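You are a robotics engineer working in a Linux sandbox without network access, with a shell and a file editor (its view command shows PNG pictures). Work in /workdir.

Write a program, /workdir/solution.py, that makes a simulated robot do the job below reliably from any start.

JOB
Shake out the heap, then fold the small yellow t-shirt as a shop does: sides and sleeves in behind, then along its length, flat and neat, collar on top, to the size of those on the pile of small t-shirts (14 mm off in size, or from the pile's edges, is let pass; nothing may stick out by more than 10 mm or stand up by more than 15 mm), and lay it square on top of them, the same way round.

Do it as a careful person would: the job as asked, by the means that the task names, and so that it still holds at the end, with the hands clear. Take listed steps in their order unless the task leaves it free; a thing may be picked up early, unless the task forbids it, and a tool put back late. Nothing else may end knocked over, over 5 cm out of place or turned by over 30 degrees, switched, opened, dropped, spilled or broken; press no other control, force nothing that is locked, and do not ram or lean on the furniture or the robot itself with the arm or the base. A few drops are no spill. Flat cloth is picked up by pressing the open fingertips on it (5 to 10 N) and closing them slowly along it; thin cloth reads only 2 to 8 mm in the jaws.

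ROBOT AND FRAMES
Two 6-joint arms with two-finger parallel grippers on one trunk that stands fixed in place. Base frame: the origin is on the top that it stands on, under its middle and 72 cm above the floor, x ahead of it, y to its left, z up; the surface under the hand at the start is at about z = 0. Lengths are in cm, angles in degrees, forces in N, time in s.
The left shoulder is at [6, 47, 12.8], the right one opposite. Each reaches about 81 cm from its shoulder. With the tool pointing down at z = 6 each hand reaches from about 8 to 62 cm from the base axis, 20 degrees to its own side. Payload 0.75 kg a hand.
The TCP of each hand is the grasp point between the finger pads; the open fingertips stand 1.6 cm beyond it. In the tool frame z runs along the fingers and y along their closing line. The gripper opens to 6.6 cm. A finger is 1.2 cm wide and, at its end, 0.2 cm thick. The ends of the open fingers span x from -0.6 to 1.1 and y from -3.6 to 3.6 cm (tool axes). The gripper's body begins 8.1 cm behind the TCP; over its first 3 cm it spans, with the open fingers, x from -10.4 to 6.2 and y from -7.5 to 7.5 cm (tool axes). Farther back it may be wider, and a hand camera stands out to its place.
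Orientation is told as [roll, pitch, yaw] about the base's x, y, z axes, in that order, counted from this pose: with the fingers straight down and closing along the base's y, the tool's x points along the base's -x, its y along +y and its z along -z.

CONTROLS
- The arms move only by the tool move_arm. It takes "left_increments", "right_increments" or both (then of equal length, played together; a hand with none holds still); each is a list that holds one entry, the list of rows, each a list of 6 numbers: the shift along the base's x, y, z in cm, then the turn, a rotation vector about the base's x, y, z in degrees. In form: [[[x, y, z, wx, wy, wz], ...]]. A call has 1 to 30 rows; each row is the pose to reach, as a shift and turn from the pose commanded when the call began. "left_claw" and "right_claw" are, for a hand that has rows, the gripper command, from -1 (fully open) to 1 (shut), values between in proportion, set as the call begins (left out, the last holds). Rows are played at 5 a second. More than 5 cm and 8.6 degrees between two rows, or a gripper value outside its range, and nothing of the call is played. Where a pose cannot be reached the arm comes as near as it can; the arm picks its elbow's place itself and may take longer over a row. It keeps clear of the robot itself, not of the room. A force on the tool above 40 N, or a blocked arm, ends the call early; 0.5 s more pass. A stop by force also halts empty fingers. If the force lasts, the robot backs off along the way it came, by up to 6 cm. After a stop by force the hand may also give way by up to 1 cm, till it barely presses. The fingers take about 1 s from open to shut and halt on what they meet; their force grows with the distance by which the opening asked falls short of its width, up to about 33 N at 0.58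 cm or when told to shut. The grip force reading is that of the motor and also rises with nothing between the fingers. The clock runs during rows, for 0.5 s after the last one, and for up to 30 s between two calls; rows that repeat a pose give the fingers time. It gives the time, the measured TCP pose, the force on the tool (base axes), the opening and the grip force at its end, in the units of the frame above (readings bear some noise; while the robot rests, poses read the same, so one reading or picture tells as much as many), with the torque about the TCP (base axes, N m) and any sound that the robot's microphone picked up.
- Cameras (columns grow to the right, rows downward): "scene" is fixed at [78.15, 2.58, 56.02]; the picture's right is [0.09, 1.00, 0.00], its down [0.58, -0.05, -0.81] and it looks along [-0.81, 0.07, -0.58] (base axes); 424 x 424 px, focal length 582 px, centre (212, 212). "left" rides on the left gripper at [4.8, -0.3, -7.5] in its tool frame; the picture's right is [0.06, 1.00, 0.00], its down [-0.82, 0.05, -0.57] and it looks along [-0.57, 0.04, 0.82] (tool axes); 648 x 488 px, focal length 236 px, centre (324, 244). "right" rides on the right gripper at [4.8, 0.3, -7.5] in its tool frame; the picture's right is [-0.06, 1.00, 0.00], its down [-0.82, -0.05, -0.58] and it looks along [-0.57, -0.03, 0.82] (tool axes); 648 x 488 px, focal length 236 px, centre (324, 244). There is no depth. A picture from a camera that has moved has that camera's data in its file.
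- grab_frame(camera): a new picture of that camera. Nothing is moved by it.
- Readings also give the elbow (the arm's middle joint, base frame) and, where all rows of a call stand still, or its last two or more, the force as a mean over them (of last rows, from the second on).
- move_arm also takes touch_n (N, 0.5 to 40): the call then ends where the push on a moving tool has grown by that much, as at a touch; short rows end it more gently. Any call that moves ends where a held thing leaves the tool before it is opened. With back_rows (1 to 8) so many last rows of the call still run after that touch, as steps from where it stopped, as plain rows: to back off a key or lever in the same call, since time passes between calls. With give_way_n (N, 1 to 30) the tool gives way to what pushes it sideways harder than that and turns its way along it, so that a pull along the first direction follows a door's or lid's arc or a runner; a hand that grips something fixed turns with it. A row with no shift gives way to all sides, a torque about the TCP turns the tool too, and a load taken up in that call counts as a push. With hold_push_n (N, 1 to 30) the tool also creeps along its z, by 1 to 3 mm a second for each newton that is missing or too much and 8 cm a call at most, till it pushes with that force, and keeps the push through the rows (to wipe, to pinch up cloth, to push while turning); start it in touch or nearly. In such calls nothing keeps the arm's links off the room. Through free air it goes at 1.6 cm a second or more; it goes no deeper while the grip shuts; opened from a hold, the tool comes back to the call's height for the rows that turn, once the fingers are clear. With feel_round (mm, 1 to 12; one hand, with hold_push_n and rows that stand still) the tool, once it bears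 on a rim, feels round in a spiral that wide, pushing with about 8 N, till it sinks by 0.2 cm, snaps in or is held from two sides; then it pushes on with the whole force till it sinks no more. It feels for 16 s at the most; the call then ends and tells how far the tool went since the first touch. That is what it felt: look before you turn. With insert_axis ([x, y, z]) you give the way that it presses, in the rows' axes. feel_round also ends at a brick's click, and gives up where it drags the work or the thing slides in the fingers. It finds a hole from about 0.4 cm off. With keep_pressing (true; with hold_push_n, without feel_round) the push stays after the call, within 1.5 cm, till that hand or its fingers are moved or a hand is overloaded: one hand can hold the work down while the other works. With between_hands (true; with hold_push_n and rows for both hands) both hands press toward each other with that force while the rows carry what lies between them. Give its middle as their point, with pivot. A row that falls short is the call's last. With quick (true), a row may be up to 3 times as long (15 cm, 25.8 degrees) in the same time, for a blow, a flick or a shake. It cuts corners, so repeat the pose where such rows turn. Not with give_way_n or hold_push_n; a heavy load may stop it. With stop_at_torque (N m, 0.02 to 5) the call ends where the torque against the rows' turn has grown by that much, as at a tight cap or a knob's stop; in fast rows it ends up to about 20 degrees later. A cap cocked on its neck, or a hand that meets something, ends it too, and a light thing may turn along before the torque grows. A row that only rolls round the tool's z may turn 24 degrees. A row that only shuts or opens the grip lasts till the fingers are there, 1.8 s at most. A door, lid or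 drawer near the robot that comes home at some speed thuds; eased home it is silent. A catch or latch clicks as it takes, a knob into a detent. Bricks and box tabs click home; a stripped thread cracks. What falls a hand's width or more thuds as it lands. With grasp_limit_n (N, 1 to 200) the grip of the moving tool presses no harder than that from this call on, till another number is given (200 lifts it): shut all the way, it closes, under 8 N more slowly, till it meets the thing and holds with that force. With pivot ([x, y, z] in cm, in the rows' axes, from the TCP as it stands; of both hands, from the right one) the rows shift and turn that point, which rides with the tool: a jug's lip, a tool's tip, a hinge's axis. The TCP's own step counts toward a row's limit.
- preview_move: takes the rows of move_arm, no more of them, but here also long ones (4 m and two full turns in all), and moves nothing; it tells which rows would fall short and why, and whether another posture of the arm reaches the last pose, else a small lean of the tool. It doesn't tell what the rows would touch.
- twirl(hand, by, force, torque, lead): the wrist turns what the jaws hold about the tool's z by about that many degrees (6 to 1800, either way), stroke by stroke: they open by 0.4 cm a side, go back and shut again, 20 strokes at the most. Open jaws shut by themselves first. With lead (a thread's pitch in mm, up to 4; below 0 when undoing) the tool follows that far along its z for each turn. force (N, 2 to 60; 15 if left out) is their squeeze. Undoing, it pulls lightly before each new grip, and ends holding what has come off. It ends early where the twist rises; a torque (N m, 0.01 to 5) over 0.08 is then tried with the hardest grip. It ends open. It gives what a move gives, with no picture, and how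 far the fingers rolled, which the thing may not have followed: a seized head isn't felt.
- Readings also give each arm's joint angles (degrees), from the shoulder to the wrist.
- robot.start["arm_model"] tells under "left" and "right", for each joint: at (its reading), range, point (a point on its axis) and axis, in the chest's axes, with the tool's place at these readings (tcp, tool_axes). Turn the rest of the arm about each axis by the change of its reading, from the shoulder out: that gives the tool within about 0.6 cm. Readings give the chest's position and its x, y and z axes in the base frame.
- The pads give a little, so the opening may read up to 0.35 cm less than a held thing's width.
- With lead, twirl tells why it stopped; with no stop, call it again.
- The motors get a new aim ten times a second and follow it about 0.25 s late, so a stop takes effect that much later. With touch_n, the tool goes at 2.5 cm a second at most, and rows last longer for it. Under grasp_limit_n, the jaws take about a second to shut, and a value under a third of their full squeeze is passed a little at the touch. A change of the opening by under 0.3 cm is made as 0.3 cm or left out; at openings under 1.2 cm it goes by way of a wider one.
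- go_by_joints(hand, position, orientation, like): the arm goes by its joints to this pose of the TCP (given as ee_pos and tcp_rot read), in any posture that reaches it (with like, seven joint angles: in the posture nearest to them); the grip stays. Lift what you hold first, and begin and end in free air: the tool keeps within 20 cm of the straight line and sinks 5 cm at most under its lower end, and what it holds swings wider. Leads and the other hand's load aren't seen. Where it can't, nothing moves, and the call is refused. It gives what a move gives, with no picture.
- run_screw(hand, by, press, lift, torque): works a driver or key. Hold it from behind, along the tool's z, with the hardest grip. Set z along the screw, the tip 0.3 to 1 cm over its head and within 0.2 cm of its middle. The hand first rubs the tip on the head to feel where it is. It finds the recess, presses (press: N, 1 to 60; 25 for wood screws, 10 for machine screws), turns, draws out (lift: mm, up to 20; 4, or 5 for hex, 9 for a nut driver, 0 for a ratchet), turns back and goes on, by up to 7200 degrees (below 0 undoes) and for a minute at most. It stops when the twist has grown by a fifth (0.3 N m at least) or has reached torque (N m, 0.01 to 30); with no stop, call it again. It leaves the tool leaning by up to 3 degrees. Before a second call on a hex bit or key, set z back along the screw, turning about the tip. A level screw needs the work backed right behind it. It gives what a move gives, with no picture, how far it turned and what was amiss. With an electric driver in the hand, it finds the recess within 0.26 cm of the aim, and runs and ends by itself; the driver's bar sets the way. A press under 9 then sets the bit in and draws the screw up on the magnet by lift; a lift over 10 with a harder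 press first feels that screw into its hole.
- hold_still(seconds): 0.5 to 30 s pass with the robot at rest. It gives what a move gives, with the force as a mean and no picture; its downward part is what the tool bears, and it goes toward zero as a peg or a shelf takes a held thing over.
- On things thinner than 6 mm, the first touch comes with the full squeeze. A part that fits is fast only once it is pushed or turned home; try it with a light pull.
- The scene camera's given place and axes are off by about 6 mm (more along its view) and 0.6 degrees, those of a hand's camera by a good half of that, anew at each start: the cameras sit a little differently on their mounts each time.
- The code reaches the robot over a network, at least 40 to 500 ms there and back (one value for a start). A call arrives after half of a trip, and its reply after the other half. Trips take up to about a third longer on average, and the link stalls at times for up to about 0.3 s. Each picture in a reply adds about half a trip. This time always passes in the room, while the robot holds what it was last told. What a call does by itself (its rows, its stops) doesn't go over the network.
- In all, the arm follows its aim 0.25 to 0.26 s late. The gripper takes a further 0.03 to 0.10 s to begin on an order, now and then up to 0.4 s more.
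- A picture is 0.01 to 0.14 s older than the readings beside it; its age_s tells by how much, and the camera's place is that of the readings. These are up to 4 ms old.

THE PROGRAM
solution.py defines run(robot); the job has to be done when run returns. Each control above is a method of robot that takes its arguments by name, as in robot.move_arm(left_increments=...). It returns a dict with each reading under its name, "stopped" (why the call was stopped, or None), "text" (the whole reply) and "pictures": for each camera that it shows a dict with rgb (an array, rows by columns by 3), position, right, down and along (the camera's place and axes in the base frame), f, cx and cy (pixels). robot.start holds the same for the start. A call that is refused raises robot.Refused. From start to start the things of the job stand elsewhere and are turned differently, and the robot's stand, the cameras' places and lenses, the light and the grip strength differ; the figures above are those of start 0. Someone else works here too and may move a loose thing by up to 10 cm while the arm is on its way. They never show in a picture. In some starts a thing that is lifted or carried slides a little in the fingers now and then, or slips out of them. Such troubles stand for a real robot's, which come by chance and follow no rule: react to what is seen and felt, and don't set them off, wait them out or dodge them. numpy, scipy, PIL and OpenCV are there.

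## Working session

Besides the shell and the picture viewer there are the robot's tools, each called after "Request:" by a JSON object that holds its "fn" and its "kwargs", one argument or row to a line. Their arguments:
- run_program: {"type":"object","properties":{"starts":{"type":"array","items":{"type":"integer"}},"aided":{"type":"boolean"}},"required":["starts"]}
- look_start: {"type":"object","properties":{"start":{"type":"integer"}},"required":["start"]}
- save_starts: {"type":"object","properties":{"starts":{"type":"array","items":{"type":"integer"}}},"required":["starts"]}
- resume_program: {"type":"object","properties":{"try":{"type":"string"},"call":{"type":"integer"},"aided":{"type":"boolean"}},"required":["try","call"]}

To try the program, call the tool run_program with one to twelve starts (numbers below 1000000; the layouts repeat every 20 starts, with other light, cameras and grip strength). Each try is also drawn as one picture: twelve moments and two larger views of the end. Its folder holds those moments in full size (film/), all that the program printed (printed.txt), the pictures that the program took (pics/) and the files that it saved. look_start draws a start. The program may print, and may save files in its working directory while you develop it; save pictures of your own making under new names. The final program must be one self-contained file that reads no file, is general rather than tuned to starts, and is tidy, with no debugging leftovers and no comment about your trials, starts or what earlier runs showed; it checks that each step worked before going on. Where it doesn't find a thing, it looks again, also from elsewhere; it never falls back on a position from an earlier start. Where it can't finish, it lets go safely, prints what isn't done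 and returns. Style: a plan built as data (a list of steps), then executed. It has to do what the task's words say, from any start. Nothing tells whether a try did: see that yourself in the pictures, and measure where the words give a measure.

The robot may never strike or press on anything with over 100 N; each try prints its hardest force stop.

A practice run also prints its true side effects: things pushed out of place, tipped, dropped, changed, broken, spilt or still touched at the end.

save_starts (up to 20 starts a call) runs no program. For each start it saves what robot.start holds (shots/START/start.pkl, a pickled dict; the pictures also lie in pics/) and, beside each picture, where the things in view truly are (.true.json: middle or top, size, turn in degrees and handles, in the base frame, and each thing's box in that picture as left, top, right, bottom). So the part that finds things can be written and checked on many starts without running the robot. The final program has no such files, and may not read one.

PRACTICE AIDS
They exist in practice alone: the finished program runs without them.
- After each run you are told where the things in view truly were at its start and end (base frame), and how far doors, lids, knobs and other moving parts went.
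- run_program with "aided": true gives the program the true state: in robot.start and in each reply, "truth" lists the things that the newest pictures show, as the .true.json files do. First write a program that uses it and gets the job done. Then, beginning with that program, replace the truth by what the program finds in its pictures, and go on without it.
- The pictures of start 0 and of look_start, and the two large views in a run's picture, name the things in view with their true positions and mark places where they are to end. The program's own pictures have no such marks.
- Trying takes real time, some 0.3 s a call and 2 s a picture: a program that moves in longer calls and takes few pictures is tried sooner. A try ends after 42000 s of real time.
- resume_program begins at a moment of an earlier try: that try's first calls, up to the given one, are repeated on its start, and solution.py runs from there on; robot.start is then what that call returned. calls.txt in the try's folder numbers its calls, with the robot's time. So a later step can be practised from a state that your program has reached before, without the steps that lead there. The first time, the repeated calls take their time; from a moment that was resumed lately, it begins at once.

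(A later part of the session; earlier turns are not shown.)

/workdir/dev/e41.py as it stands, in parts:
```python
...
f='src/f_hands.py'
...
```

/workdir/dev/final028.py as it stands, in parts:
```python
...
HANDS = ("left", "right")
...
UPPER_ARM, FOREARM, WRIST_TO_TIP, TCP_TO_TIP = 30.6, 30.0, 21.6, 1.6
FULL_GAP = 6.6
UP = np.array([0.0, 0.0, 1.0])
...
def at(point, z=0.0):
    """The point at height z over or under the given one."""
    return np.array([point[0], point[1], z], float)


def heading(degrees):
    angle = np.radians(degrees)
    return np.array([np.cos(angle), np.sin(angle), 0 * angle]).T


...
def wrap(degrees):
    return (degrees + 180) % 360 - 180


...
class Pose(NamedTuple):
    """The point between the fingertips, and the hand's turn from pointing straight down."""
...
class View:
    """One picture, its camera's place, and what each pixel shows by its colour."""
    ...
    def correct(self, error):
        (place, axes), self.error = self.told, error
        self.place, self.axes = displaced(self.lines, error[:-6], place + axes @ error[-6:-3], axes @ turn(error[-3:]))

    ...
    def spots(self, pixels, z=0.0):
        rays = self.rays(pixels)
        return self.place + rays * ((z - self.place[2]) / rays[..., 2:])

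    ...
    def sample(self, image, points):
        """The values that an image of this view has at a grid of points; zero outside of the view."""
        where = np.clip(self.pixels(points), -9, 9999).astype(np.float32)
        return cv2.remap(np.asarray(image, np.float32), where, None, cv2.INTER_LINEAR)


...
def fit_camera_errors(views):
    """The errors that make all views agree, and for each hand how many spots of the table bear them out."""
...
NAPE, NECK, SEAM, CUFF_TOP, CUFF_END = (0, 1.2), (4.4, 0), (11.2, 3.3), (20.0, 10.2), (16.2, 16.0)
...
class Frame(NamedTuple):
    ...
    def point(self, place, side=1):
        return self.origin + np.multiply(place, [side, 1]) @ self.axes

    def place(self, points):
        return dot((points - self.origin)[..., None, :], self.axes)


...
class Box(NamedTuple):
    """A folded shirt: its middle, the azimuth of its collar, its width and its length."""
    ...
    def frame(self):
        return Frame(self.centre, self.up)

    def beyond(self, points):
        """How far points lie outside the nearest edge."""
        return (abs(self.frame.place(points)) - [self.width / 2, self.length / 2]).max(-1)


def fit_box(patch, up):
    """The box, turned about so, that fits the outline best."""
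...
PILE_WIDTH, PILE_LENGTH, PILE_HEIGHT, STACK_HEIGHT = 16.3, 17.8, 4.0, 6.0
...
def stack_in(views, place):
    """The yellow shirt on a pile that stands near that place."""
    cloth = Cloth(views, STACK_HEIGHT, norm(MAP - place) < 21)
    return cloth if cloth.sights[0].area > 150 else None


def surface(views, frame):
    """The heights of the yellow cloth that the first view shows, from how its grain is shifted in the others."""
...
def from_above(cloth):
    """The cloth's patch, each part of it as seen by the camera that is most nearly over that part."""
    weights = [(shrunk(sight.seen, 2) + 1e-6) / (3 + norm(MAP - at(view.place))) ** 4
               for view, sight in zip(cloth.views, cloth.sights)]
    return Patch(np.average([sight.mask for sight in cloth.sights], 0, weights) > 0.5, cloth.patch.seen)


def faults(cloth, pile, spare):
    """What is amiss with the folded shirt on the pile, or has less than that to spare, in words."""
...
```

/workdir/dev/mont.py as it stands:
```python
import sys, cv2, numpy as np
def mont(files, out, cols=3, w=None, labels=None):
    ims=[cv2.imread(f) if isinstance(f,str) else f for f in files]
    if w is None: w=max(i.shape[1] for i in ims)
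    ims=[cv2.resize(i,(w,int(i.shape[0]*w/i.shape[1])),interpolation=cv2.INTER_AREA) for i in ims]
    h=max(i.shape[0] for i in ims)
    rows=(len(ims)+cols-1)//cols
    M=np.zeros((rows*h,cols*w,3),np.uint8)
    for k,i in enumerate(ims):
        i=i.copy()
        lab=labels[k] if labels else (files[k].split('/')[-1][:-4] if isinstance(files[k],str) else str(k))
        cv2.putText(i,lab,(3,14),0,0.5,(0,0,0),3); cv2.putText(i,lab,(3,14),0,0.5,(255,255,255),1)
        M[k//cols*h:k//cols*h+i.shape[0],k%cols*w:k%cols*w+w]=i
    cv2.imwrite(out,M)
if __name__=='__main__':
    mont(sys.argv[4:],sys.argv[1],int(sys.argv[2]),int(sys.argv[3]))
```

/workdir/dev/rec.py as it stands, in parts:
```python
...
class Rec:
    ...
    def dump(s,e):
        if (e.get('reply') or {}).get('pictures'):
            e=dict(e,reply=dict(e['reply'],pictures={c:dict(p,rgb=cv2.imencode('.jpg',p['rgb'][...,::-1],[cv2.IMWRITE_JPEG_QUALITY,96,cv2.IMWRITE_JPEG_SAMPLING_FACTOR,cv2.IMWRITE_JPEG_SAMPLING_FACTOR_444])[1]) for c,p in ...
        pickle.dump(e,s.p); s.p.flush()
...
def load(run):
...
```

```bash
cd /workdir && sed -n 1360,1680p solution.py
```

```text
    def likely_hems(self, cloth, ends, match, face_up):
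        """Pairs of corners that may be the hem's, and whether the first of them is known to be the left hand's."""
        matched = {hand: match.frame.point(HEM_CORNER, SIDE[hand] * (-1 if face_up is False else 1)) for hand in HANDS}
        for places, known in filter(None, [face_up is not None and (matched, True), self.hem,
                                           match.score > 0.36 and (matched, False)]):
            corners = [min(ends, key=lambda end: norm(end.point - places[hand]) - 3 * end.worth) for hand in HANDS]
            if all(norm(corner.point - places[hand]) < 4 for hand, corner in zip(HANDS, corners)):
                yield corners, known
        corners = max(itertools.combinations(ends, 2), key=lambda pair: cloth.hem_likeness(*pair))
        if cloth.hem_likeness(*corners) > 0.25:
            yield corners, False

    def hang_by_hem(self, cloth, corners, known):
        """Lays the shirt out from its hem; if that would leave it face down, lays it sideways to change hands."""
        grips = [corner_grip(corner) for corner in corners]

        def route(shares):
            hang = Hang(shares, HEM_DROP, HEM_SPAN)
            crossed = abs(wrap(azimuth(grips[0].point - grips[1].point) - 90)) > 125
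            if not known or (shares["left"] is grips[0]) != crossed:
                return hang.lift() + hang.lay(SIDEWAYS if known and crossed else INWARD)

        try:
            hold = choose_hold(grips, route)
        except Setback:
            return False
        hang, right_way = Hang(hold.grips, HEM_DROP, HEM_SPAN), hold.grips["left"] is grips[0] if known else None
        shows = [] if known else showing_places(hang, hold.stances, self.scene)[:5:4]
        self.take(cloth, hold)
        self.hem, self.hem_shakes = None, self.hem_shakes + 1
        self.carry(hang.lift(*shows[0]) if shows else hang.lift(), step=7)
        for middle, line in shows:
            if right_way is None:
                self.carry([hang.held(middle, HEM_DROP + 5, line)], rest=2)
                right_way = front_faces_away(self.look("scene"), *(self.pose(hand).tip for hand in HANDS))
        lay = hang.lay(SIDEWAYS if right_way is False else INWARD)
        self.carry(lay[:-1], step=6)
        self.let_go(lay[-1])
        self.hem = ({OTHER[hand] if right_way is False else hand: at(pose.tip) for hand, pose in lay[-1].items()},
                    right_way is not None)
        return True

    def shake_by_ends(self, cloth, ends):
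        """Shakes the shirt by two clear corners that lie far apart, at best by one that hung low the time before."""
        def promise(pair):
            fresh = any(all(norm(end.point - point) > 12 for point in self.spent) for end in pair)
            return norm(pair[0].point - pair[1].point) * np.prod([min(end.worth, 0.45) for end in pair]) * (0.6 + fresh)

        def route(shares):
            return Hang(shares, END_DROP).lift() + Hang(shares, END_DROP, WIDEST_SPAN).lay(AWAY)

        pairs = [pair for pair in itertools.combinations(ends, 2) if norm(pair[0].point - pair[1].point) > 12]
        for pair in sorted(pairs, key=promise, reverse=True)[:6]:
            with contextlib.suppress(Setback):
                hold = choose_hold([corner_grip(end) for end in pair], route)
                break
        else:
            return False
        hang = Hang(hold.grips, END_DROP)
        self.take(cloth, hold, flat=False)
        self.carry(hang.lift(), step=8)
        self.draw_taut(hang)
        self.play({hand: [self.aim[hand].shifted(-6 * UP)] * 2 + [self.aim[hand]] * 2 for hand in HANDS}, quick=True)
        self.check_hold()
        lay = hang.lay(AWAY)
        self.carry(lay[:-1], step=6)
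        self.let_go(lay[-1])
        self.spent = [at(pose.tip) for pose in lay[-1].values()]
        return True

    def draw_taut(self, hang):
        """Parts the hands until the cloth holds them back."""
        self.take_stock(*HANDS)
        while hang.span < WIDEST_SPAN:
            hang.span = min(max(hang.span + 5, 25), WIDEST_SPAN)
            self.carry(hang.lift()[-1:])
            reached = norm(self.pose("left").tip - self.pose("right").tip)
            if hang.span - reached > 1.8:
                hang.span = reached - 1
                return

    def draw_in(self, cloth):
        """Picks the shirt up with one hand, wherever it can be pinched, and draws it out in the middle of the table."""
        cloth = Cloth(cloth.views, 3.0)
        spots = MAP[cloth.patch.depth > 2]
        beyond = self.pile.beyond(spots)

        def route(shares):
            return [{hand: wish(tip) for hand in shares} for tip in
                    (at(grip.point, 25), at(MIDDLE - (6, 0, 0), 40), at(MIDDLE + (10, 0, 0), 5), at(MIDDLE + (14, 0, 0), 1))]

        for k in np.random.default_rng(self.shakes).permutation(np.flatnonzero(abs(beyond - 1) > 4))[:20]:
            grip = Grip(spots[k], 0, 90, 4.5)
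            with contextlib.suppress(Setback):
                hold = choose_hold([grip], route)
                break
        else:
            raise Setback("no hand can get at the shirt")
        floor = PILE_HEIGHT if beyond[k] < 0 else 0.0
        self.take(Cloth(cloth.views, floor + 2), hold, floor, flat=False)
        self.carry(route(hold.grips), step=6)
        self.let_go()

    # ------------------------------------------------------------ folding

    def check_folds(self):
        """Finds the shirt anew, and whether it lies flat with the folded sides tucked in."""
        if self.cloth is None:
            self.cloth = self.survey(0.7 if self.folded else 0.3)
            if self.cloth.patch.area < 380:
                raise Spoilt("the shirt is bunched up")
            across, down = PATTERN.T
            limits = [side * (crease(side, down) + 0.7 if side in self.folded else CUFF_TOP[0]) for side in (-1, 1)]
            match = Match(self.cloth.patch, self.frame, np.c_[np.clip(across, *limits), down])
            self.frame = match.frame
            across, down = self.frame.place(self.cloth.patch.outline).T
            if match.filled < 0.8 or any((side * across - crease(side, down)).max() > 3.5 for side in self.folded):
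                raise Spoilt("the shirt does not lie flat with its sides in")
        return self.cloth

    def fold_side(self, side):
        cloth, frame = self.check_folds(), self.frame
        goal = Frame(frame.point((1.5, 0), side), frame.up) if self.folded else FOLDING_PLACE

        def route(grips):
            return side_route(grips, frame, goal, side)

        hold = choose_hold(side_grips(cloth.patch, frame, side), route)
        stations = route(hold.grips)
        self.take(cloth, hold)
        self.carry(stations[:4], step=3.5)
        self.level_hands()
        self.carry(stations[4:-1], step=2.5)
        self.let_go(stations[-1], 2.2)
        self.frame, self.folded = goal, self.folded + [side]
        self.check_folds()

    def level_hands(self):
        """Count the next move from the heights that the hands have got to, and keep the pull between them."""
        for hand in HANDS:
            rise = (self.pose(hand).tip - self.aim[hand].tip)[2] * UP
            self.command[hand], self.aim[hand] = self.command[hand].shifted(rise), self.aim[hand].shifted(rise)

    def fold_onto_pile(self):
        cloth, frame = self.check_folds(), self.frame
        top, bottom = extent(cloth.patch, frame, 1, 0, 5.5)
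        down = (top + bottom - HEM_MIDDLE[1]) / 2 + UPPER_HALF
        right, left = extent(cloth.patch, frame, 0, down)
        fold = Frame(frame.point(((left + right) / 2, down)), frame.up)

        grips = [Grip(frame.point((across, down)), frame.up, 0, LIFT_GAP, keeps_lean=True)
                 for across in (left - LIFT_INSET, right + LIFT_INSET)]
        span = left - right - 2 * LIFT_INSET - 1
        self.take(cloth, choose_hold(grips, lambda shares: shares["left"] is grips[0] and length_route(span, fold, self.pile)))
        span = norm(self.taken_at["left"].tip - self.taken_at["right"].tip) + LIFT_STRETCH
        self.take_stock(*HANDS)
        self.carry(length_route(span, fold, self.pile)[:3], step=3.5, rest=1)
        for seen in filter(None, (pile_in(self.look(hand)) for hand in HANDS)):
            if norm(seen.centre - self.pile.centre) > 2.5:
                self.pile = seen._replace(up=self.pile.up + wrap(2 * (seen.up - self.pile.up)) / 2)
                self.carry(length_route(span, fold, self.pile)[2:3], step=3.5, rest=1)
        stations = length_route(span, fold, self.pile)
        for leg in stations[3:4], stations[4:-2], stations[-2:-1]:
            self.take_stock(*HANDS)
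            self.carry(leg, step=3.3)
        self.let_go(stations[-1], 2.8)
        self.layings += 1
        self.park()
        stack = stack_in([self.look("right")], self.pile.centre)
        if not stack or norm(stack.patch.centre - self.pile.centre) > 5:
            raise Spoilt("the shirt is not on the pile")

    def pat_flat(self, height):
        self.park()
        first, *stations = pat_route(self.pile, height)
        self.go(*way(self.aim, first), step=10, rest=1, gaps={"right": 2.0})
        self.take_stock("right")
        self.go(*stations, step=3.1)

    def square_sides(self, depth):
        self.park()
        high, low, *stations = square_route(self.pile, depth)
        self.go(*way(self.aim, high), low, step=9, rest=1, gaps=dict.fromkeys(HANDS, 2.5))
        self.take_stock(*HANDS)
        self.go(*stations, step=2.3)

    def neaten(self):
        spare, *later = SPARES[min(self.layings, len(SPARES)) - 1:]
        for height, depth in TOUCH_UPS:
            self.pat_flat(height)
            self.square_sides(depth)
            if not (amiss := self.measure_stack(spare)):
                return
        if later:
            raise Spoilt(amiss)

    # ------------------------------------------------------------ the pile

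    def pile_under(self, stack):
        """The pile has moved as the shirt on it has."""
        was, pile = self.stacked
        shirt = fit_box(stack.patch, self.pile.up)
        return pile._replace(centre=shirt.frame.point(was.frame.place(pile.centre)), up=pile.up + shirt.up - was.up)

    def pile_near(self, place, sight):
        view = self.look_from(at(place, PILE_HEIGHT), *sight)
        stack = self.stacked and stack_in([view], place)
        if stack and stack.patch.in_sight.mean() < 0.78:
            stack = stack_in([view, self.look_from(at(stack.patch.centre, PILE_HEIGHT), *sight)], stack.patch.centre)
        return self.pile_under(stack) if stack and stack.patch.in_sight.mean() > 0.65 else pile_in(view)

    def find_pile(self):
        """Looks at the pile from close by, and round about if it is not where it was."""
        self.park()
        places = [self.pile.centre] if self.pile else []
        for place, sight in itertools.product(places + [at((32, y)) for y in (-30, -45, -15)], SIGHTS[:2]):
            if pile := self.pile_near(place, sight):
                self.pile = pile
                return
        raise Setback("the pile is not in sight")

    def slide_pile(self, there, misfit, shirt=None):
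        """Pushes and looks till the pile is there. After a push that was held up, the next comes from another side."""
        for _ in range(MOST_PUSHES):
            self.park()
            if there(self.pile):
                return
            barred, self.barred = self.barred, []
            push = next_push(self.pile, misfit, shirt, barred)
            hand, approach, stations = push_poses(push)
            self.barred = [push.quarter]
            self.go(*approach, stations[0], step=9, rest=1, gaps={hand: FULL_GAP})
            self.take_stock(hand)
            self.go(*stations[1:-2], step=2)
            self.pile, self.barred = push.after(), []
            self.go(*stations[-2:])
            self.find_pile()
        raise Setback("the pile does not get there")

    def fetch_pile(self):
        shirt = self.check_folds().patch
        self.find_pile()
        self.home = self.home or self.pile
        self.slide_pile(lambda pile: out_of_hand(pile) < 0.5, unhandiness, shirt)

    def set_pile_aside(self):
        if self.home:
            self.slide_pile(lambda pile: pile.centre[1] < -24, lambda pile: 2 * hindrance(pile), self.cloth.patch)

    def return_pile(self):
        if self.home:
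            self.find_pile()
            self.slide_pile(lambda pile: displacement(pile, self.home) < 1, lambda pile: 4 * displacement(pile, self.home))

    def clear_pile(self):
        """Takes the shirt away if it has come to lie on the pile or against it."""
        self.stacked = None
        for _ in range(3):
            self.cloth = self.survey()
            if not (self.pile.beyond(self.cloth.patch.outline) < 0.5).any():
                with contextlib.suppress(Setback):
                    return self.find_pile()
            self.draw_in(self.cloth)
        raise Setback("the shirt is still on the pile")

    def measure_stack(self, spare=0.0):
        """What is amiss with the shirt on the pile, if anything."""
        self.park()
        stack = stack_in([self.look_from(at(self.pile.centre, STACK_HEIGHT), slant, self.pile.up + bearing)
                          for slant, bearing in SIGHTS], self.pile.centre)
        self.park()
        if not stack:
            raise Spoilt("the shirt is not on the pile")
        self.stacked = fit_box(stack.sights[0], self.pile.up), self.pile
        found = faults(stack, self.pile, spare)
        return found and "the folded shirt " + " and ".join(found)

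    def report(self):
        amiss = self.measure_stack()
        print(f"Not done: {amiss}" if amiss else "The shirt lies folded on the pile.")


class Step(NamedTuple):
    name: str
    action: object
    arguments: tuple = ()


SLIDE_BACK = Step("slide the pile back to its place", Job.return_pile)
PLAN = [Step("find the heap and the pile", Job.look_over),
        Step("shake the shirt out and lay it face up", Job.shake_out),
        Step("fold one side and its sleeve in behind", Job.fold_side, (-1,)),
        Step("fold the other side and its sleeve in behind", Job.fold_side, (1,)),
        Step("slide the pile to where both hands reach it", Job.fetch_pile),
        Step("fold the shirt along its length onto the pile", Job.fold_onto_pile),
        Step("pat the shirt flat and neat", Job.neaten),
        SLIDE_BACK,
        Step("look the finished pile over", Job.report)]
START_OVER = [Step("take the shirt off the pile", Job.clear_pile), Step("slide the pile aside", Job.set_pile_aside), *PLAN[1:]]


def run(robot):
    job, steps, setbacks = Job(robot), list(PLAN), 0
    while steps:
        try:
            steps[0].action(job, *steps[0].arguments)
            steps.pop(0)
        except (Setback, robot.Refused) as trouble:
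            print(f"Could not {steps[0].name}: {trouble}")
            job.put_down()
            setbacks += 1
            if isinstance(trouble, Spoilt):
                steps = list(START_OVER)
            if setbacks >= MOST_SETBACKS:
                print("Not done: " + "; ".join(step.name for step in steps))
                steps = [SLIDE_BACK] if setbacks == MOST_SETBACKS else []
    job.park()
```

```bash
cd /workdir && ls runs/028_start289/pics | head -30; cat runs/028_start289/pics/000_right.json; echo; cat runs/028_start289/pics/$(ls runs/028_start289/pics | grep json | tail -1); echo; head -20 runs/028_start289/calls.txt; tail -8 runs/028_start289/calls.txt; cat dev/show.py; cat dev/core.py | head -60
```

```text
000_left.json
000_left.png
000_right.json
000_right.png
000_scene.json
000_scene.png
002_left.json
002_left.png
003_right.json
003_right.png
005_left.json
005_left.png
006_right.json
006_right.png
009_left.json
009_left.png
010_right.json
010_right.png
012_left.json
012_left.png
013_right.json
013_right.png
016_right.json
016_right.png
018_right.json
018_right.png
019_left.json
019_left.png
036_left.json
036_left.png
{"position": [30.26, -4.59, 29.94], "right": [0.0559, 0.9983, -0.0139], "down": [0.8225, -0.0382, 0.5674], "along": [0.566, -0.0432, -0.8233], "f": 235.7, "cx": 324.0, "cy": 244.0, "age_s": 0.045}
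{"position": [33.19, -36.99, 33.48], "right": [-0.9947, 0.0461, 0.0915], "down": [0.0642, 0.9767, 0.2051], "along": [-0.0799, 0.2099, -0.9745], "f": 235.7, "cx": 324.0, "cy": 244.0, "age_s": 0.043}
1 1.9 s move_arm
2 2.0 s grab_frame
3 2.2 s grab_frame
4 4.2 s move_arm
5 4.3 s grab_frame
6 4.5 s grab_frame
7 6.0 s move_arm
8 6.2 s grab_frame
9 6.4 s grab_frame
10 7.9 s move_arm
11 8.0 s grab_frame
12 8.2 s grab_frame
13 18.2 s move_arm
14 18.3 s grab_frame
15 21.2 s move_arm
16 21.3 s grab_frame
17 21.6 s grab_frame
18 23.0 s move_arm
19 24.3 s move_arm
20 25.5 s move_arm
139 225.6 s grab_frame
140 229.3 s move_arm
141 229.4 s grab_frame
142 231.2 s move_arm
143 231.3 s grab_frame
144 233.0 s move_arm
145 233.1 s grab_frame
146 234.9 s move_arm
from core import *; from rec import load; from mont import mont
import ast, sys
def rd(last,h):
    a=Arms.__new__(Arms); a.state=last; return a.reading(h) if h in HANDS else None
def errors_of(log):
    t=[e['text'] for e in log if e['what']=='say' and e['text'].startswith('cal')]
    return {'table':{c:View('scene',p).table_colour for c,p in log[0]['reply']['pictures'].items()},**{k:np.array(v) for k,v in ast.literal_eval(t[-1][t[-1].rindex('{'):]).items()}}
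def view_of(e,err):
    c,p=next(iter(e['reply']['pictures'].items())); v=View(c,p,rd(e['last'],c),e['last'].get(c+'_finger_gap'),err['table'][c]); v.correct(err[c]); v.n=e['n']; v.who=e['who']
    v.truth=next((t for t in e['reply'].get('truth') or [] if 'yellow' in t['name']),None); return v
def looks(log,who=''): return [e for e in log if e['what']=='grab_frame' and who in e['who']]
def top(v,c=(32,4),half=28,s=7,z=0.3):
    X,Y=np.meshgrid(c[0]+half-np.arange(2*half*s)/s,c[1]+half-np.arange(2*half*s)/s,indexing='ij')
    im=np.ascontiguousarray(v.sample(v.rgb[...,::-1],np.stack([X,Y,0*X+z],-1)).astype(np.uint8))
    px=lambda p:(int(round((c[1]+half-p[1])*s)),int(round((c[0]+half-p[0])*s)))
    if getattr(v,'truth',None):
        for p,col in zip(v.truth['own_corners']+[v.truth['neck']],[(0,0,255),(255,0,0),(0,160,0),(255,0,255),(0,0,0)]): cv2.circle(im,px(v.spots(v.pixels(np.array(p)),z)),2,col,-1)
    return im,px
def draw(C,M=None,c=(32,4),half=28,s=7,ends=True):
    ims=[top(v,c,half,s,C.z) for v in C.views[-2:]]; px=ims[0][1]
    X,Y=np.meshgrid(c[0]+half-np.arange(2*half*s)/s,c[1]+half-np.arange(2*half*s)/s,indexing='ij'); G=np.stack([X,Y,0*X+C.z],-1)
    W=[v.sample(v.open_pixels(),G)*1e6/(1+norm(G-v.place))+1e-9 for v in C.views[-2:]]
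    im=np.ascontiguousarray(np.where((W[0]>=W[-1])[...,None],ims[0][0],ims[-1][0]))
    if M is not None:
        for p,w in zip(M.frame.point(M.PLACES)[::2],M.support[::2]): cv2.circle(im,px(p),1,(0,255,0) if w>.6 else (0,0,255),-1)
    if ends:
        for e in C.loose_ends():
            cv2.line(im,px(e.point),px(e.point+2*e.inward),(255,0,0),1); cv2.putText(im,f'{e.worth*10:.0f}',px(e.point-2*e.inward),0,.4,(255,255,255),1)
    return im
def surveys(log,who='survey'):
    err=errors_of(log); L=looks(log,who); out=[]
    for e in L:
        if out and out[-1][-1].n==e['n']-1: out[-1].append(view_of(e,err))
        else: out.append([view_of(e,err)])
    return out
if __name__=='__main__':
    who,cam,cols=sys.argv[1],sys.argv[2],int(sys.argv[3]); ims=[];labs=[]
    for run in sys.argv[4:]:
        log=load(run); err=errors_of(log)
        for e in looks(log,who):
            if cam not in e['args']['camera']: continue
            v=view_of(e,err); ims.append(top(v)[0]); labs.append(f"{run[9:]} #{v.n}")
    mont(ims,'/workdir/view/a.jpg',cols,min(392,1900//cols),labs)
import pickle,glob
def groups(pat):
    for f in sorted(glob.glob(f'/workdir/dev/set/{pat}*.pk')):
        for n,who,E,err,said in pickle.load(open(f,'rb')): yield f.split('/')[-1][:-3].replace('_start','.')[1:],n,who,E,err,said
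def pile_of(e):
    t=e['things']['folded white t-shirt']; return Box(at(t['centre']),wrap(t['yaw']+90),16.3,17.8)
def crop(v,F,z,half=14,s=10,image=None):
    a,d=np.meshgrid(half-np.arange(2*half*s)/s,-half+np.arange(2*half*s)/s); G=F.point(np.stack([a,d],-1))+z*UP
    return np.ascontiguousarray(np.clip(v.sample(v.rgb[...,::-1] if image is None else image,G),0,255).astype(np.uint8))
"""Shakes out the small yellow t-shirt, folds it as a shop does and lays it on the pile.

Both hands shake the shirt until it lies flat and face up, tuck its sides in behind, and lift the strip by its middle
so that it doubles up on the pile. For that the pile is slid to where both hands reach it, and back afterwards.
The steps are listed in PLAN, at the end. Lengths are in cm and angles in degrees, in the base frame.
"""
import contextlib
import itertools
from typing import NamedTuple

import cv2
import numpy as np
from scipy.ndimage import (binary_fill_holes, distance_transform_edt, gaussian_filter1d, map_coordinates,
                           maximum_filter1d, minimum_filter1d)
from scipy.optimize import least_squares
from scipy.spatial import cKDTree
from scipy.spatial.transform import Rotation

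# ---------------------------------------------------------------- geometry

HANDS = ("left", "right")
SIDE = {"left": 1, "right": -1}
OTHER = {"left": "right", "right": "left"}
SHOULDER = {hand: np.array([6.0, 47.0 * SIDE[hand], 12.8]) for hand in HANDS}
UPPER_ARM, FOREARM, WRIST_TO_TIP, TCP_TO_TIP = 30.6, 30.0, 21.6, 1.6
FULL_GAP = 6.6
UP = np.array([0.0, 0.0, 1.0])


def norm(v):
    return np.sqrt(np.square(v).sum(-1))


def unit(v):
    return np.asarray(v, float) / np.maximum(norm(v), 1e-9)[..., None]


def dot(a, b):
    return (a * b).sum(-1)


def cross(a, b):
    return a[..., [1, 2, 0]] * b[..., [2, 0, 1]] - a[..., [2, 0, 1]] * b[..., [1, 2, 0]]


def at(point, z=0.0):
    """The point at height z over or under the given one."""
    return np.array([point[0], point[1], z], float)


def heading(degrees):
    angle = np.radians(degrees)
    return np.array([np.cos(angle), np.sin(angle), 0 * angle]).T


def azimuth(v):
    return np.degrees(np.arctan2(v[1], v[0]))


def wrap(degrees):
```

```bash
cd /workdir && cat > dev/t90.py <<'EOF'
"""end state of a run of the final build, from its saved pictures; pile outline from the true end pose where given"""
import sys, glob, json, pickle, os
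sys.path.insert(0,'/workdir')
from mont import mont
import importlib.util
spec=importlib.util.spec_from_file_location('fin','/workdir/dev/final028.py'); fin=importlib.util.module_from_spec(spec); spec.loader.exec_module(fin)
globals().update({k:v for k,v in vars(fin).items() if not k.startswith('__')})
MOUNT={'left':([4.8,-.3,-7.5],[[.06,1,0],[-.82,.05,-.57],[-.57,.04,.82]]),'right':([4.8,.3,-7.5],[[-.06,1,0],[-.82,-.05,-.58],[-.57,-.03,.82]])}
def load_view(f,colours):
    cam=f.split('_')[-1][:-4]; p=json.load(open(f[:-4]+'.json')); p['rgb']=cv2.imread(f)[...,::-1].copy(); rd=None
    if cam in HANDS:
        off,ax=MOUNT[cam]; A=Rotation.from_matrix(np.array(ax).T).as_matrix(); W=Rotation.from_matrix(np.array([p['right'],p['down'],p['along']]).T).as_matrix()
        T=W@A.T; tcp=np.array(p['position'])-T@off; rot=T@np.diag([-1,1,-1.]); rd=Pose(tcp-TCP_TO_TIP*rot[:,2],rot)
    v=View(cam,p,rd,FULL_GAP,colours.get(cam)); colours.setdefault(cam,v.table_colour); v.name=f.split('/')[-1]; return v
def views_of(run,pick):
    F=sorted(f for f in glob.glob(run+'/pics/*.png') if os.path.basename(f)[0].isdigit()); F.sort(key=lambda f:int(os.path.basename(f).split('_')[0])); colours={}
    first=[load_view(f,colours) for f in F[:11]]; c=f'/workdir/dev/cal_{run.split("/")[-1]}.pk'
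    if not os.path.exists(c): pickle.dump(fit_camera_errors(first),open(c,'wb'))
    err,sup=pickle.load(open(c,'rb')); V=[load_view(f,colours) for f in pick(F)]
    for v in V: v.correct(err[v.camera])
    return V
def crop(v,F,z,half=14,s=10,image=None):
    a,d=np.meshgrid(half-np.arange(2*half*s)/s,-half+np.arange(2*half*s)/s); G=F.point(np.stack([a,d],-1))+z*UP
    return np.ascontiguousarray(np.clip(v.sample(v.rgb[...,::-1] if image is None else image,G),0,255).astype(np.uint8))
def numbers(cloth,pile):
    patch, heights = from_above(cloth), surface(cloth.views, pile.frame)
    body = fit_box(patch, pile.up)
    mid_edges = body.frame.point(np.r_[np.eye(2), -np.eye(2)] * (body.width, body.length) / 2)
    mid_edges[-1] += NAPE[1] / 2 * heading(body.up)
    offs = np.array([(places.max(0), -places.min(0)) for places in map(pile.frame.place, (patch.outline, mid_edges))])
    offs -= pile.width / 2, pile.length / 2
    below = patch.outline[body.frame.place(patch.outline)[:, 1] > -body.length / 2]
    return dict(size=np.round(offs.sum(1).ravel(),1).tolist(),edges=np.round(offs.ravel(),1).tolist(),out=round(body.beyond(below).max(),1),up=round(np.percentile(heights,99.5)-min(np.median(heights),STACK_HEIGHT),1),skew=round(wrap(body.up-pile.up),1))
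TRUE={280:(30.1,-26.8,-107),281:(29.1,-40.9,-104),283:(31.1,-31.7,-96),287:(28.2,-38.9,-70),288:(32.3,-40.5,-84),289:(30.3,-24.8,-122),290:(38.0,-31.8,-51),295:(30.5,-41.1,-93),296:(36.7,-32.5,-118),299:(28.5,-34.7,-73)}
if __name__=='__main__':
    ims=[];labs=[]
    for run in sorted(glob.glob('/workdir/runs/'+sys.argv[1]+'_*')):
        n=int(run.split('start')[1]); V=views_of(run,lambda F:F[-5:])
        if n in TRUE: x,y,yaw=TRUE[n]; P=Box(at((x,y)),yaw+90,16.3,17.8)
        else:
            c=V[0].spots(V[0].centre,STACK_HEIGHT); C=stack_in(V,at(c)); P=fit_box(from_above(C),0)._replace(width=16.3,length=17.8)
        C=stack_in(V,P.centre); print(n,numbers(C,P),faults(C,P,0),flush=True)
        s=16; im=crop(V[0],P.frame,5.7,12.5,s); c=lambda a,d:(int((12.5-a)*s),int((12.5+d)*s))
        cv2.rectangle(im,c(8.15,-8.9),c(-8.15,8.9),(255,0,0),1); cv2.rectangle(im,c(9.55,-10.3),c(-9.55,10.3),(0,0,255),1); cv2.rectangle(im,c(6.75,-7.5),c(-6.75,7.5),(0,0,255),1)
        ims.append(im); labs.append(str(n)+('' if n in TRUE else ' (no true pile)'))
    mont(ims,'/workdir/view/a.jpg',4,400,labs)
EOF
cd dev && OMP_NUM_THREADS=1 timeout 560 python3 t90.py 028
```

```text
280 {'size': [-0.4, 0.5, -1.3, -0.1], 'edges': [0.1, -0.7, -0.5, 1.1, -0.4, -1.1, -0.9, 0.9], 'out': np.float64(0.6), 'up': np.float64(1.2), 'skew': np.float64(2.2)} []
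281 {'size': [0.8, 1.0, -0.2, 0.4], 'edges': [0.7, -0.0, 0.0, 1.0, 0.0, -0.4, -0.3, 0.8], 'out': np.float64(0.6), 'up': np.float64(1.1), 'skew': np.float64(0.8)} []
283 {'size': [0.7, 0.1, -0.9, -0.3], 'edges': [0.2, -0.4, 0.5, 0.5, -0.7, -0.8, -0.3, 0.5], 'out': np.float64(0.8), 'up': np.float64(1.0), 'skew': np.float64(0.6)} []
284 {'size': [1.0, 0.7, -0.4, 0.4], 'edges': [0.4, 0.3, 0.5, 0.5, -0.2, -0.1, -0.2, 0.5], 'out': np.float64(0.7), 'up': np.float64(0.8), 'skew': np.float64(0.0)} []
287 {'size': [1.1, 0.7, 0.3, 0.4], 'edges': [1.5, 0.3, -0.4, 0.4, 1.1, -0.1, -0.8, 0.5], 'out': np.float64(0.5), 'up': np.float64(0.9), 'skew': np.float64(1.5)} ["is 15 mm off the pile's edge"]
288 {'size': [-0.1, 0.5, -1.2, 0.0], 'edges': [-0.1, -0.8, 0.0, 1.3, -0.7, -1.1, -0.5, 1.1], 'out': np.float64(0.5), 'up': np.float64(1.3), 'skew': np.float64(2.1)} []
289 {'size': [0.7, 1.1, -0.9, 0.3], 'edges': [-0.6, -0.3, 1.2, 1.3, -1.3, -0.6, 0.4, 0.9], 'out': np.float64(1.0), 'up': np.float64(0.7), 'skew': np.float64(-2.5)} []
290 {'size': [0.6, 0.9, -0.1, -0.1], 'edges': [-0.1, 1.6, 0.7, -0.7, -0.5, 1.4, 0.4, -1.5], 'out': np.float64(0.4), 'up': np.float64(0.9), 'skew': np.float64(-0.4)} ["is 16 mm off the pile's edge"]
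294 {'size': [-0.1, 0.4, -1.1, -0.1], 'edges': [-0.0, -0.0, -0.1, 0.4, -0.5, -0.3, -0.5, 0.3], 'out': np.float64(0.5), 'up': np.float64(1.5), 'skew': np.float64(0.0)} []
295 {'size': [0.3, 1.6, -0.8, 0.9], 'edges': [-0.4, 0.7, 0.6, 0.9, -0.8, 0.3, -0.0, 0.6], 'out': np.float64(0.5), 'up': np.float64(1.1), 'skew': np.float64(-1.8)} ['is 16 mm off in size']
296 {'size': [0.8, 1.2, -0.7, 0.6], 'edges': [0.6, -0.2, 0.2, 1.4, -0.5, -0.5, -0.3, 1.2], 'out': np.float64(0.9), 'up': np.float64(0.9), 'skew': np.float64(1.4)} []
299 {'size': [-0.6, 0.5, -1.3, 0.1], 'edges': [-0.4, 0.2, -0.2, 0.3, -0.8, -0.0, -0.4, 0.1], 'out': np.float64(0.4), 'up': np.float64(1.0), 'skew': np.float64(0.7)} []
```

View /workdir/view/a.jpg

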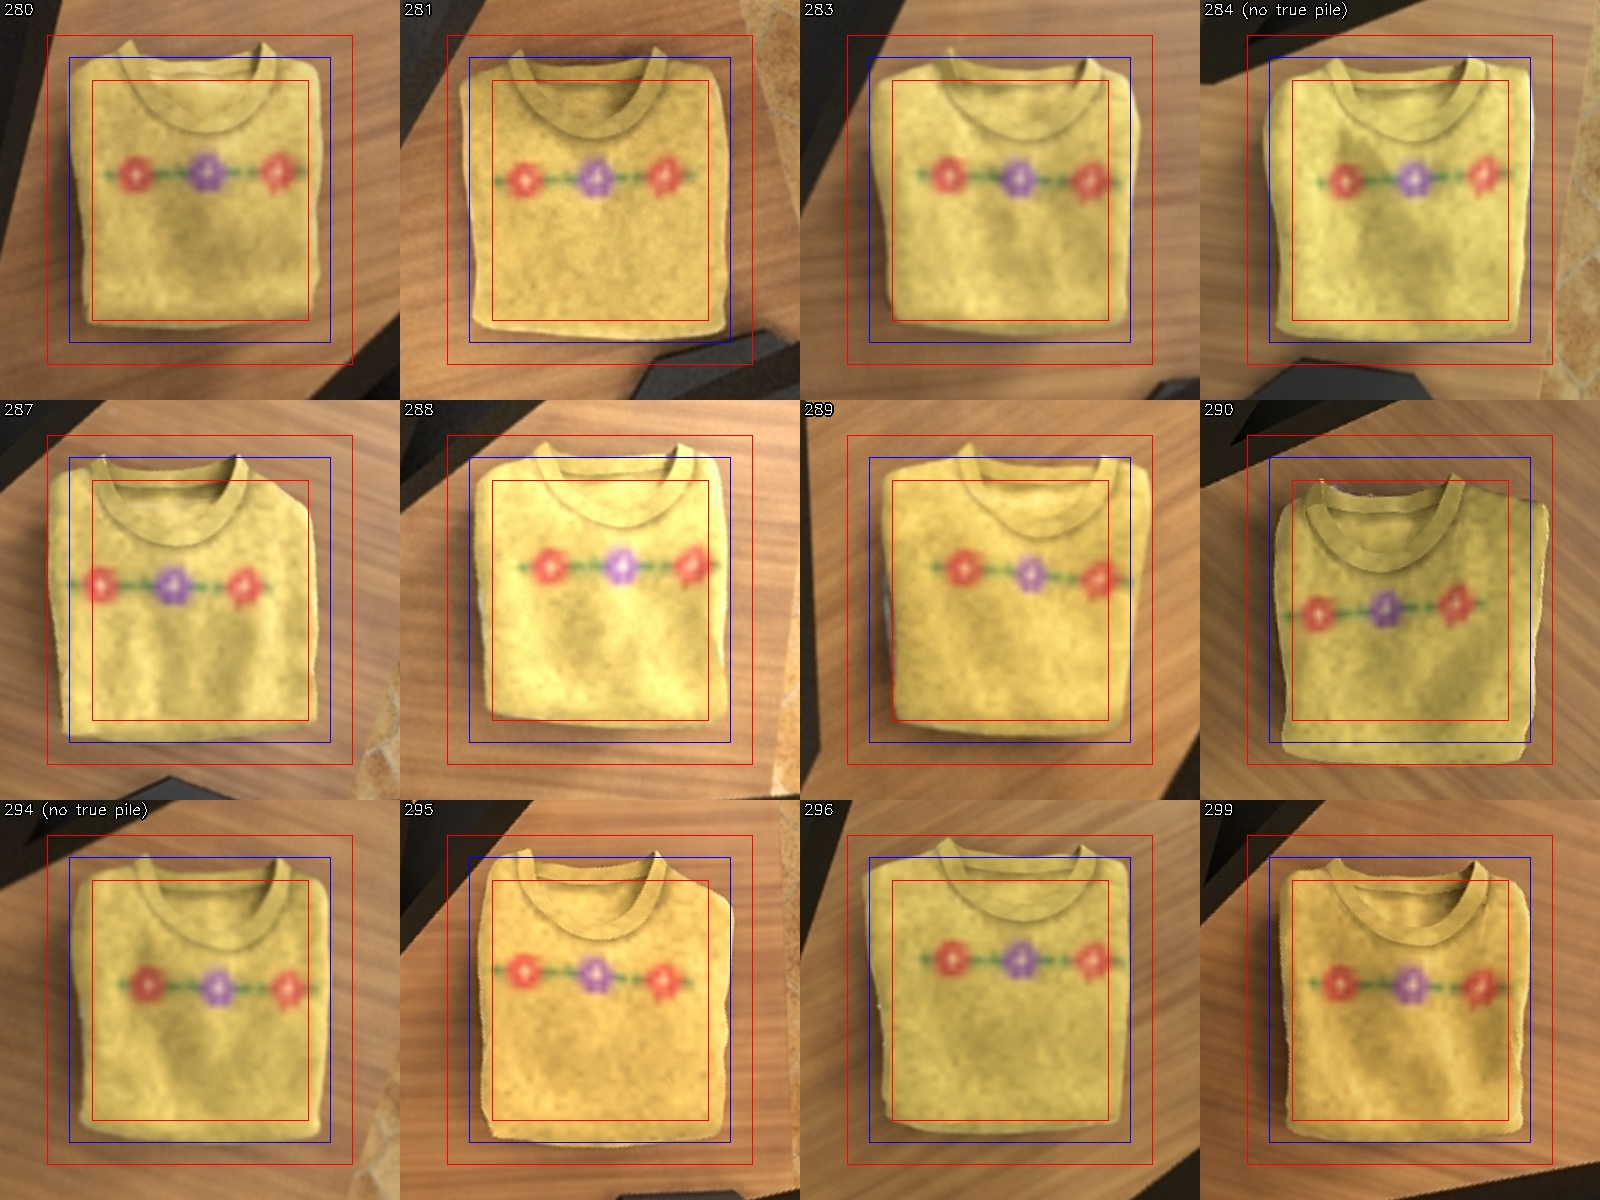

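```bash
cd /workdir && ls runs/028_start290/film; python3 - <<'EOF'
import cv2, glob, numpy as np
ims=[]
for r in sorted(glob.glob('/workdir/runs/028_*')):
    im=cv2.imread(r+'/film.png')[600:,120:520].copy(); cv2.putText(im,r[-3:],(5,20),0,.7,(255,255,255),2); ims.append(im)
cv2.imwrite('/workdir/view/b.png',np.vstack([np.hstack(ims[i:i+4]) for i in (0,4,8)]))
EOF
```

```text
00_0s.png
01_68s.png
02_120s.png
03_251s.png
04_479s.png
05_634s.png
06_842s.png
07_883s.png
08_1106s.png
09_1512s.png
10_1654s.png
11_1861s.png
```

View /workdir/view/b.png

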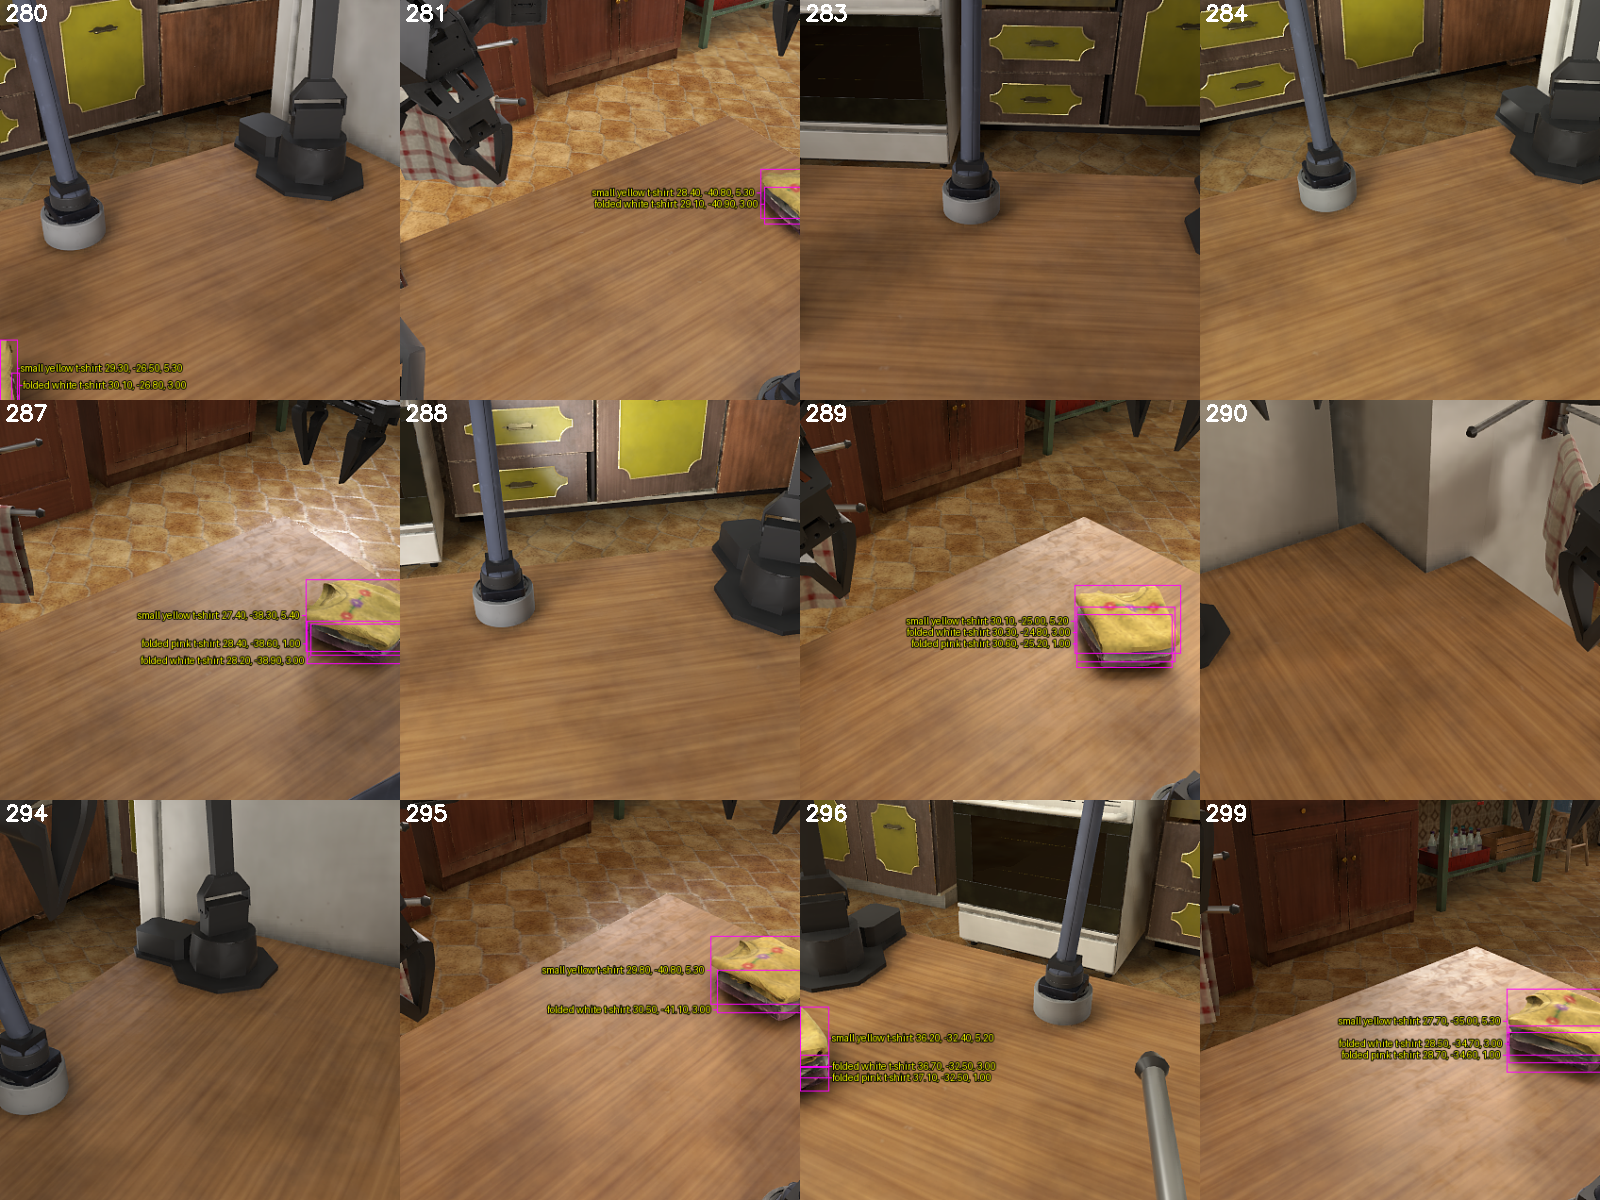

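```bash
cd /workdir && python3 - <<'EOF'
import cv2, glob, numpy as np
ims=[]
for r in sorted(glob.glob('/workdir/runs/028_*')):
    im=cv2.imread(r+'/film.png')[600:800,694:1224].copy(); cv2.putText(im,r[-3:],(5,20),0,.7,(255,255,255),2); ims.append(im)
cv2.imwrite('/workdir/view/b.png',np.vstack([np.hstack(ims[i:i+3]) for i in (0,3,6,9)]))
EOF
cat > dev/t91.py <<'EOF'
from t90 import *
ims=[];labs=[]
for n in map(int,sys.argv[1:]):
    run=glob.glob(f'/workdir/runs/0*_start{n}')[-1]; V=views_of(run,lambda F:F[-5:]); x,y,yaw=TRUE[n]; P=Box(at((x,y)),yaw+90,16.3,17.8)
    for v in V[1:]:
        s=14; im=crop(v,P.frame,3.3,14,s); c=lambda a,d:(int((14-a)*s),int((14+d)*s))
        cv2.rectangle(im,c(8.15,-8.9),c(-8.15,8.9),(255,0,0),1); ims.append(im); labs.append(f'{n} {np.round(P.frame.place(v.place))}')
mont(ims,'/workdir/view/a.jpg',4,392,labs)
EOF
cd dev && OMP_NUM_THREADS=1 python3 t91.py 287 290 288
```

```text
(no output)
```

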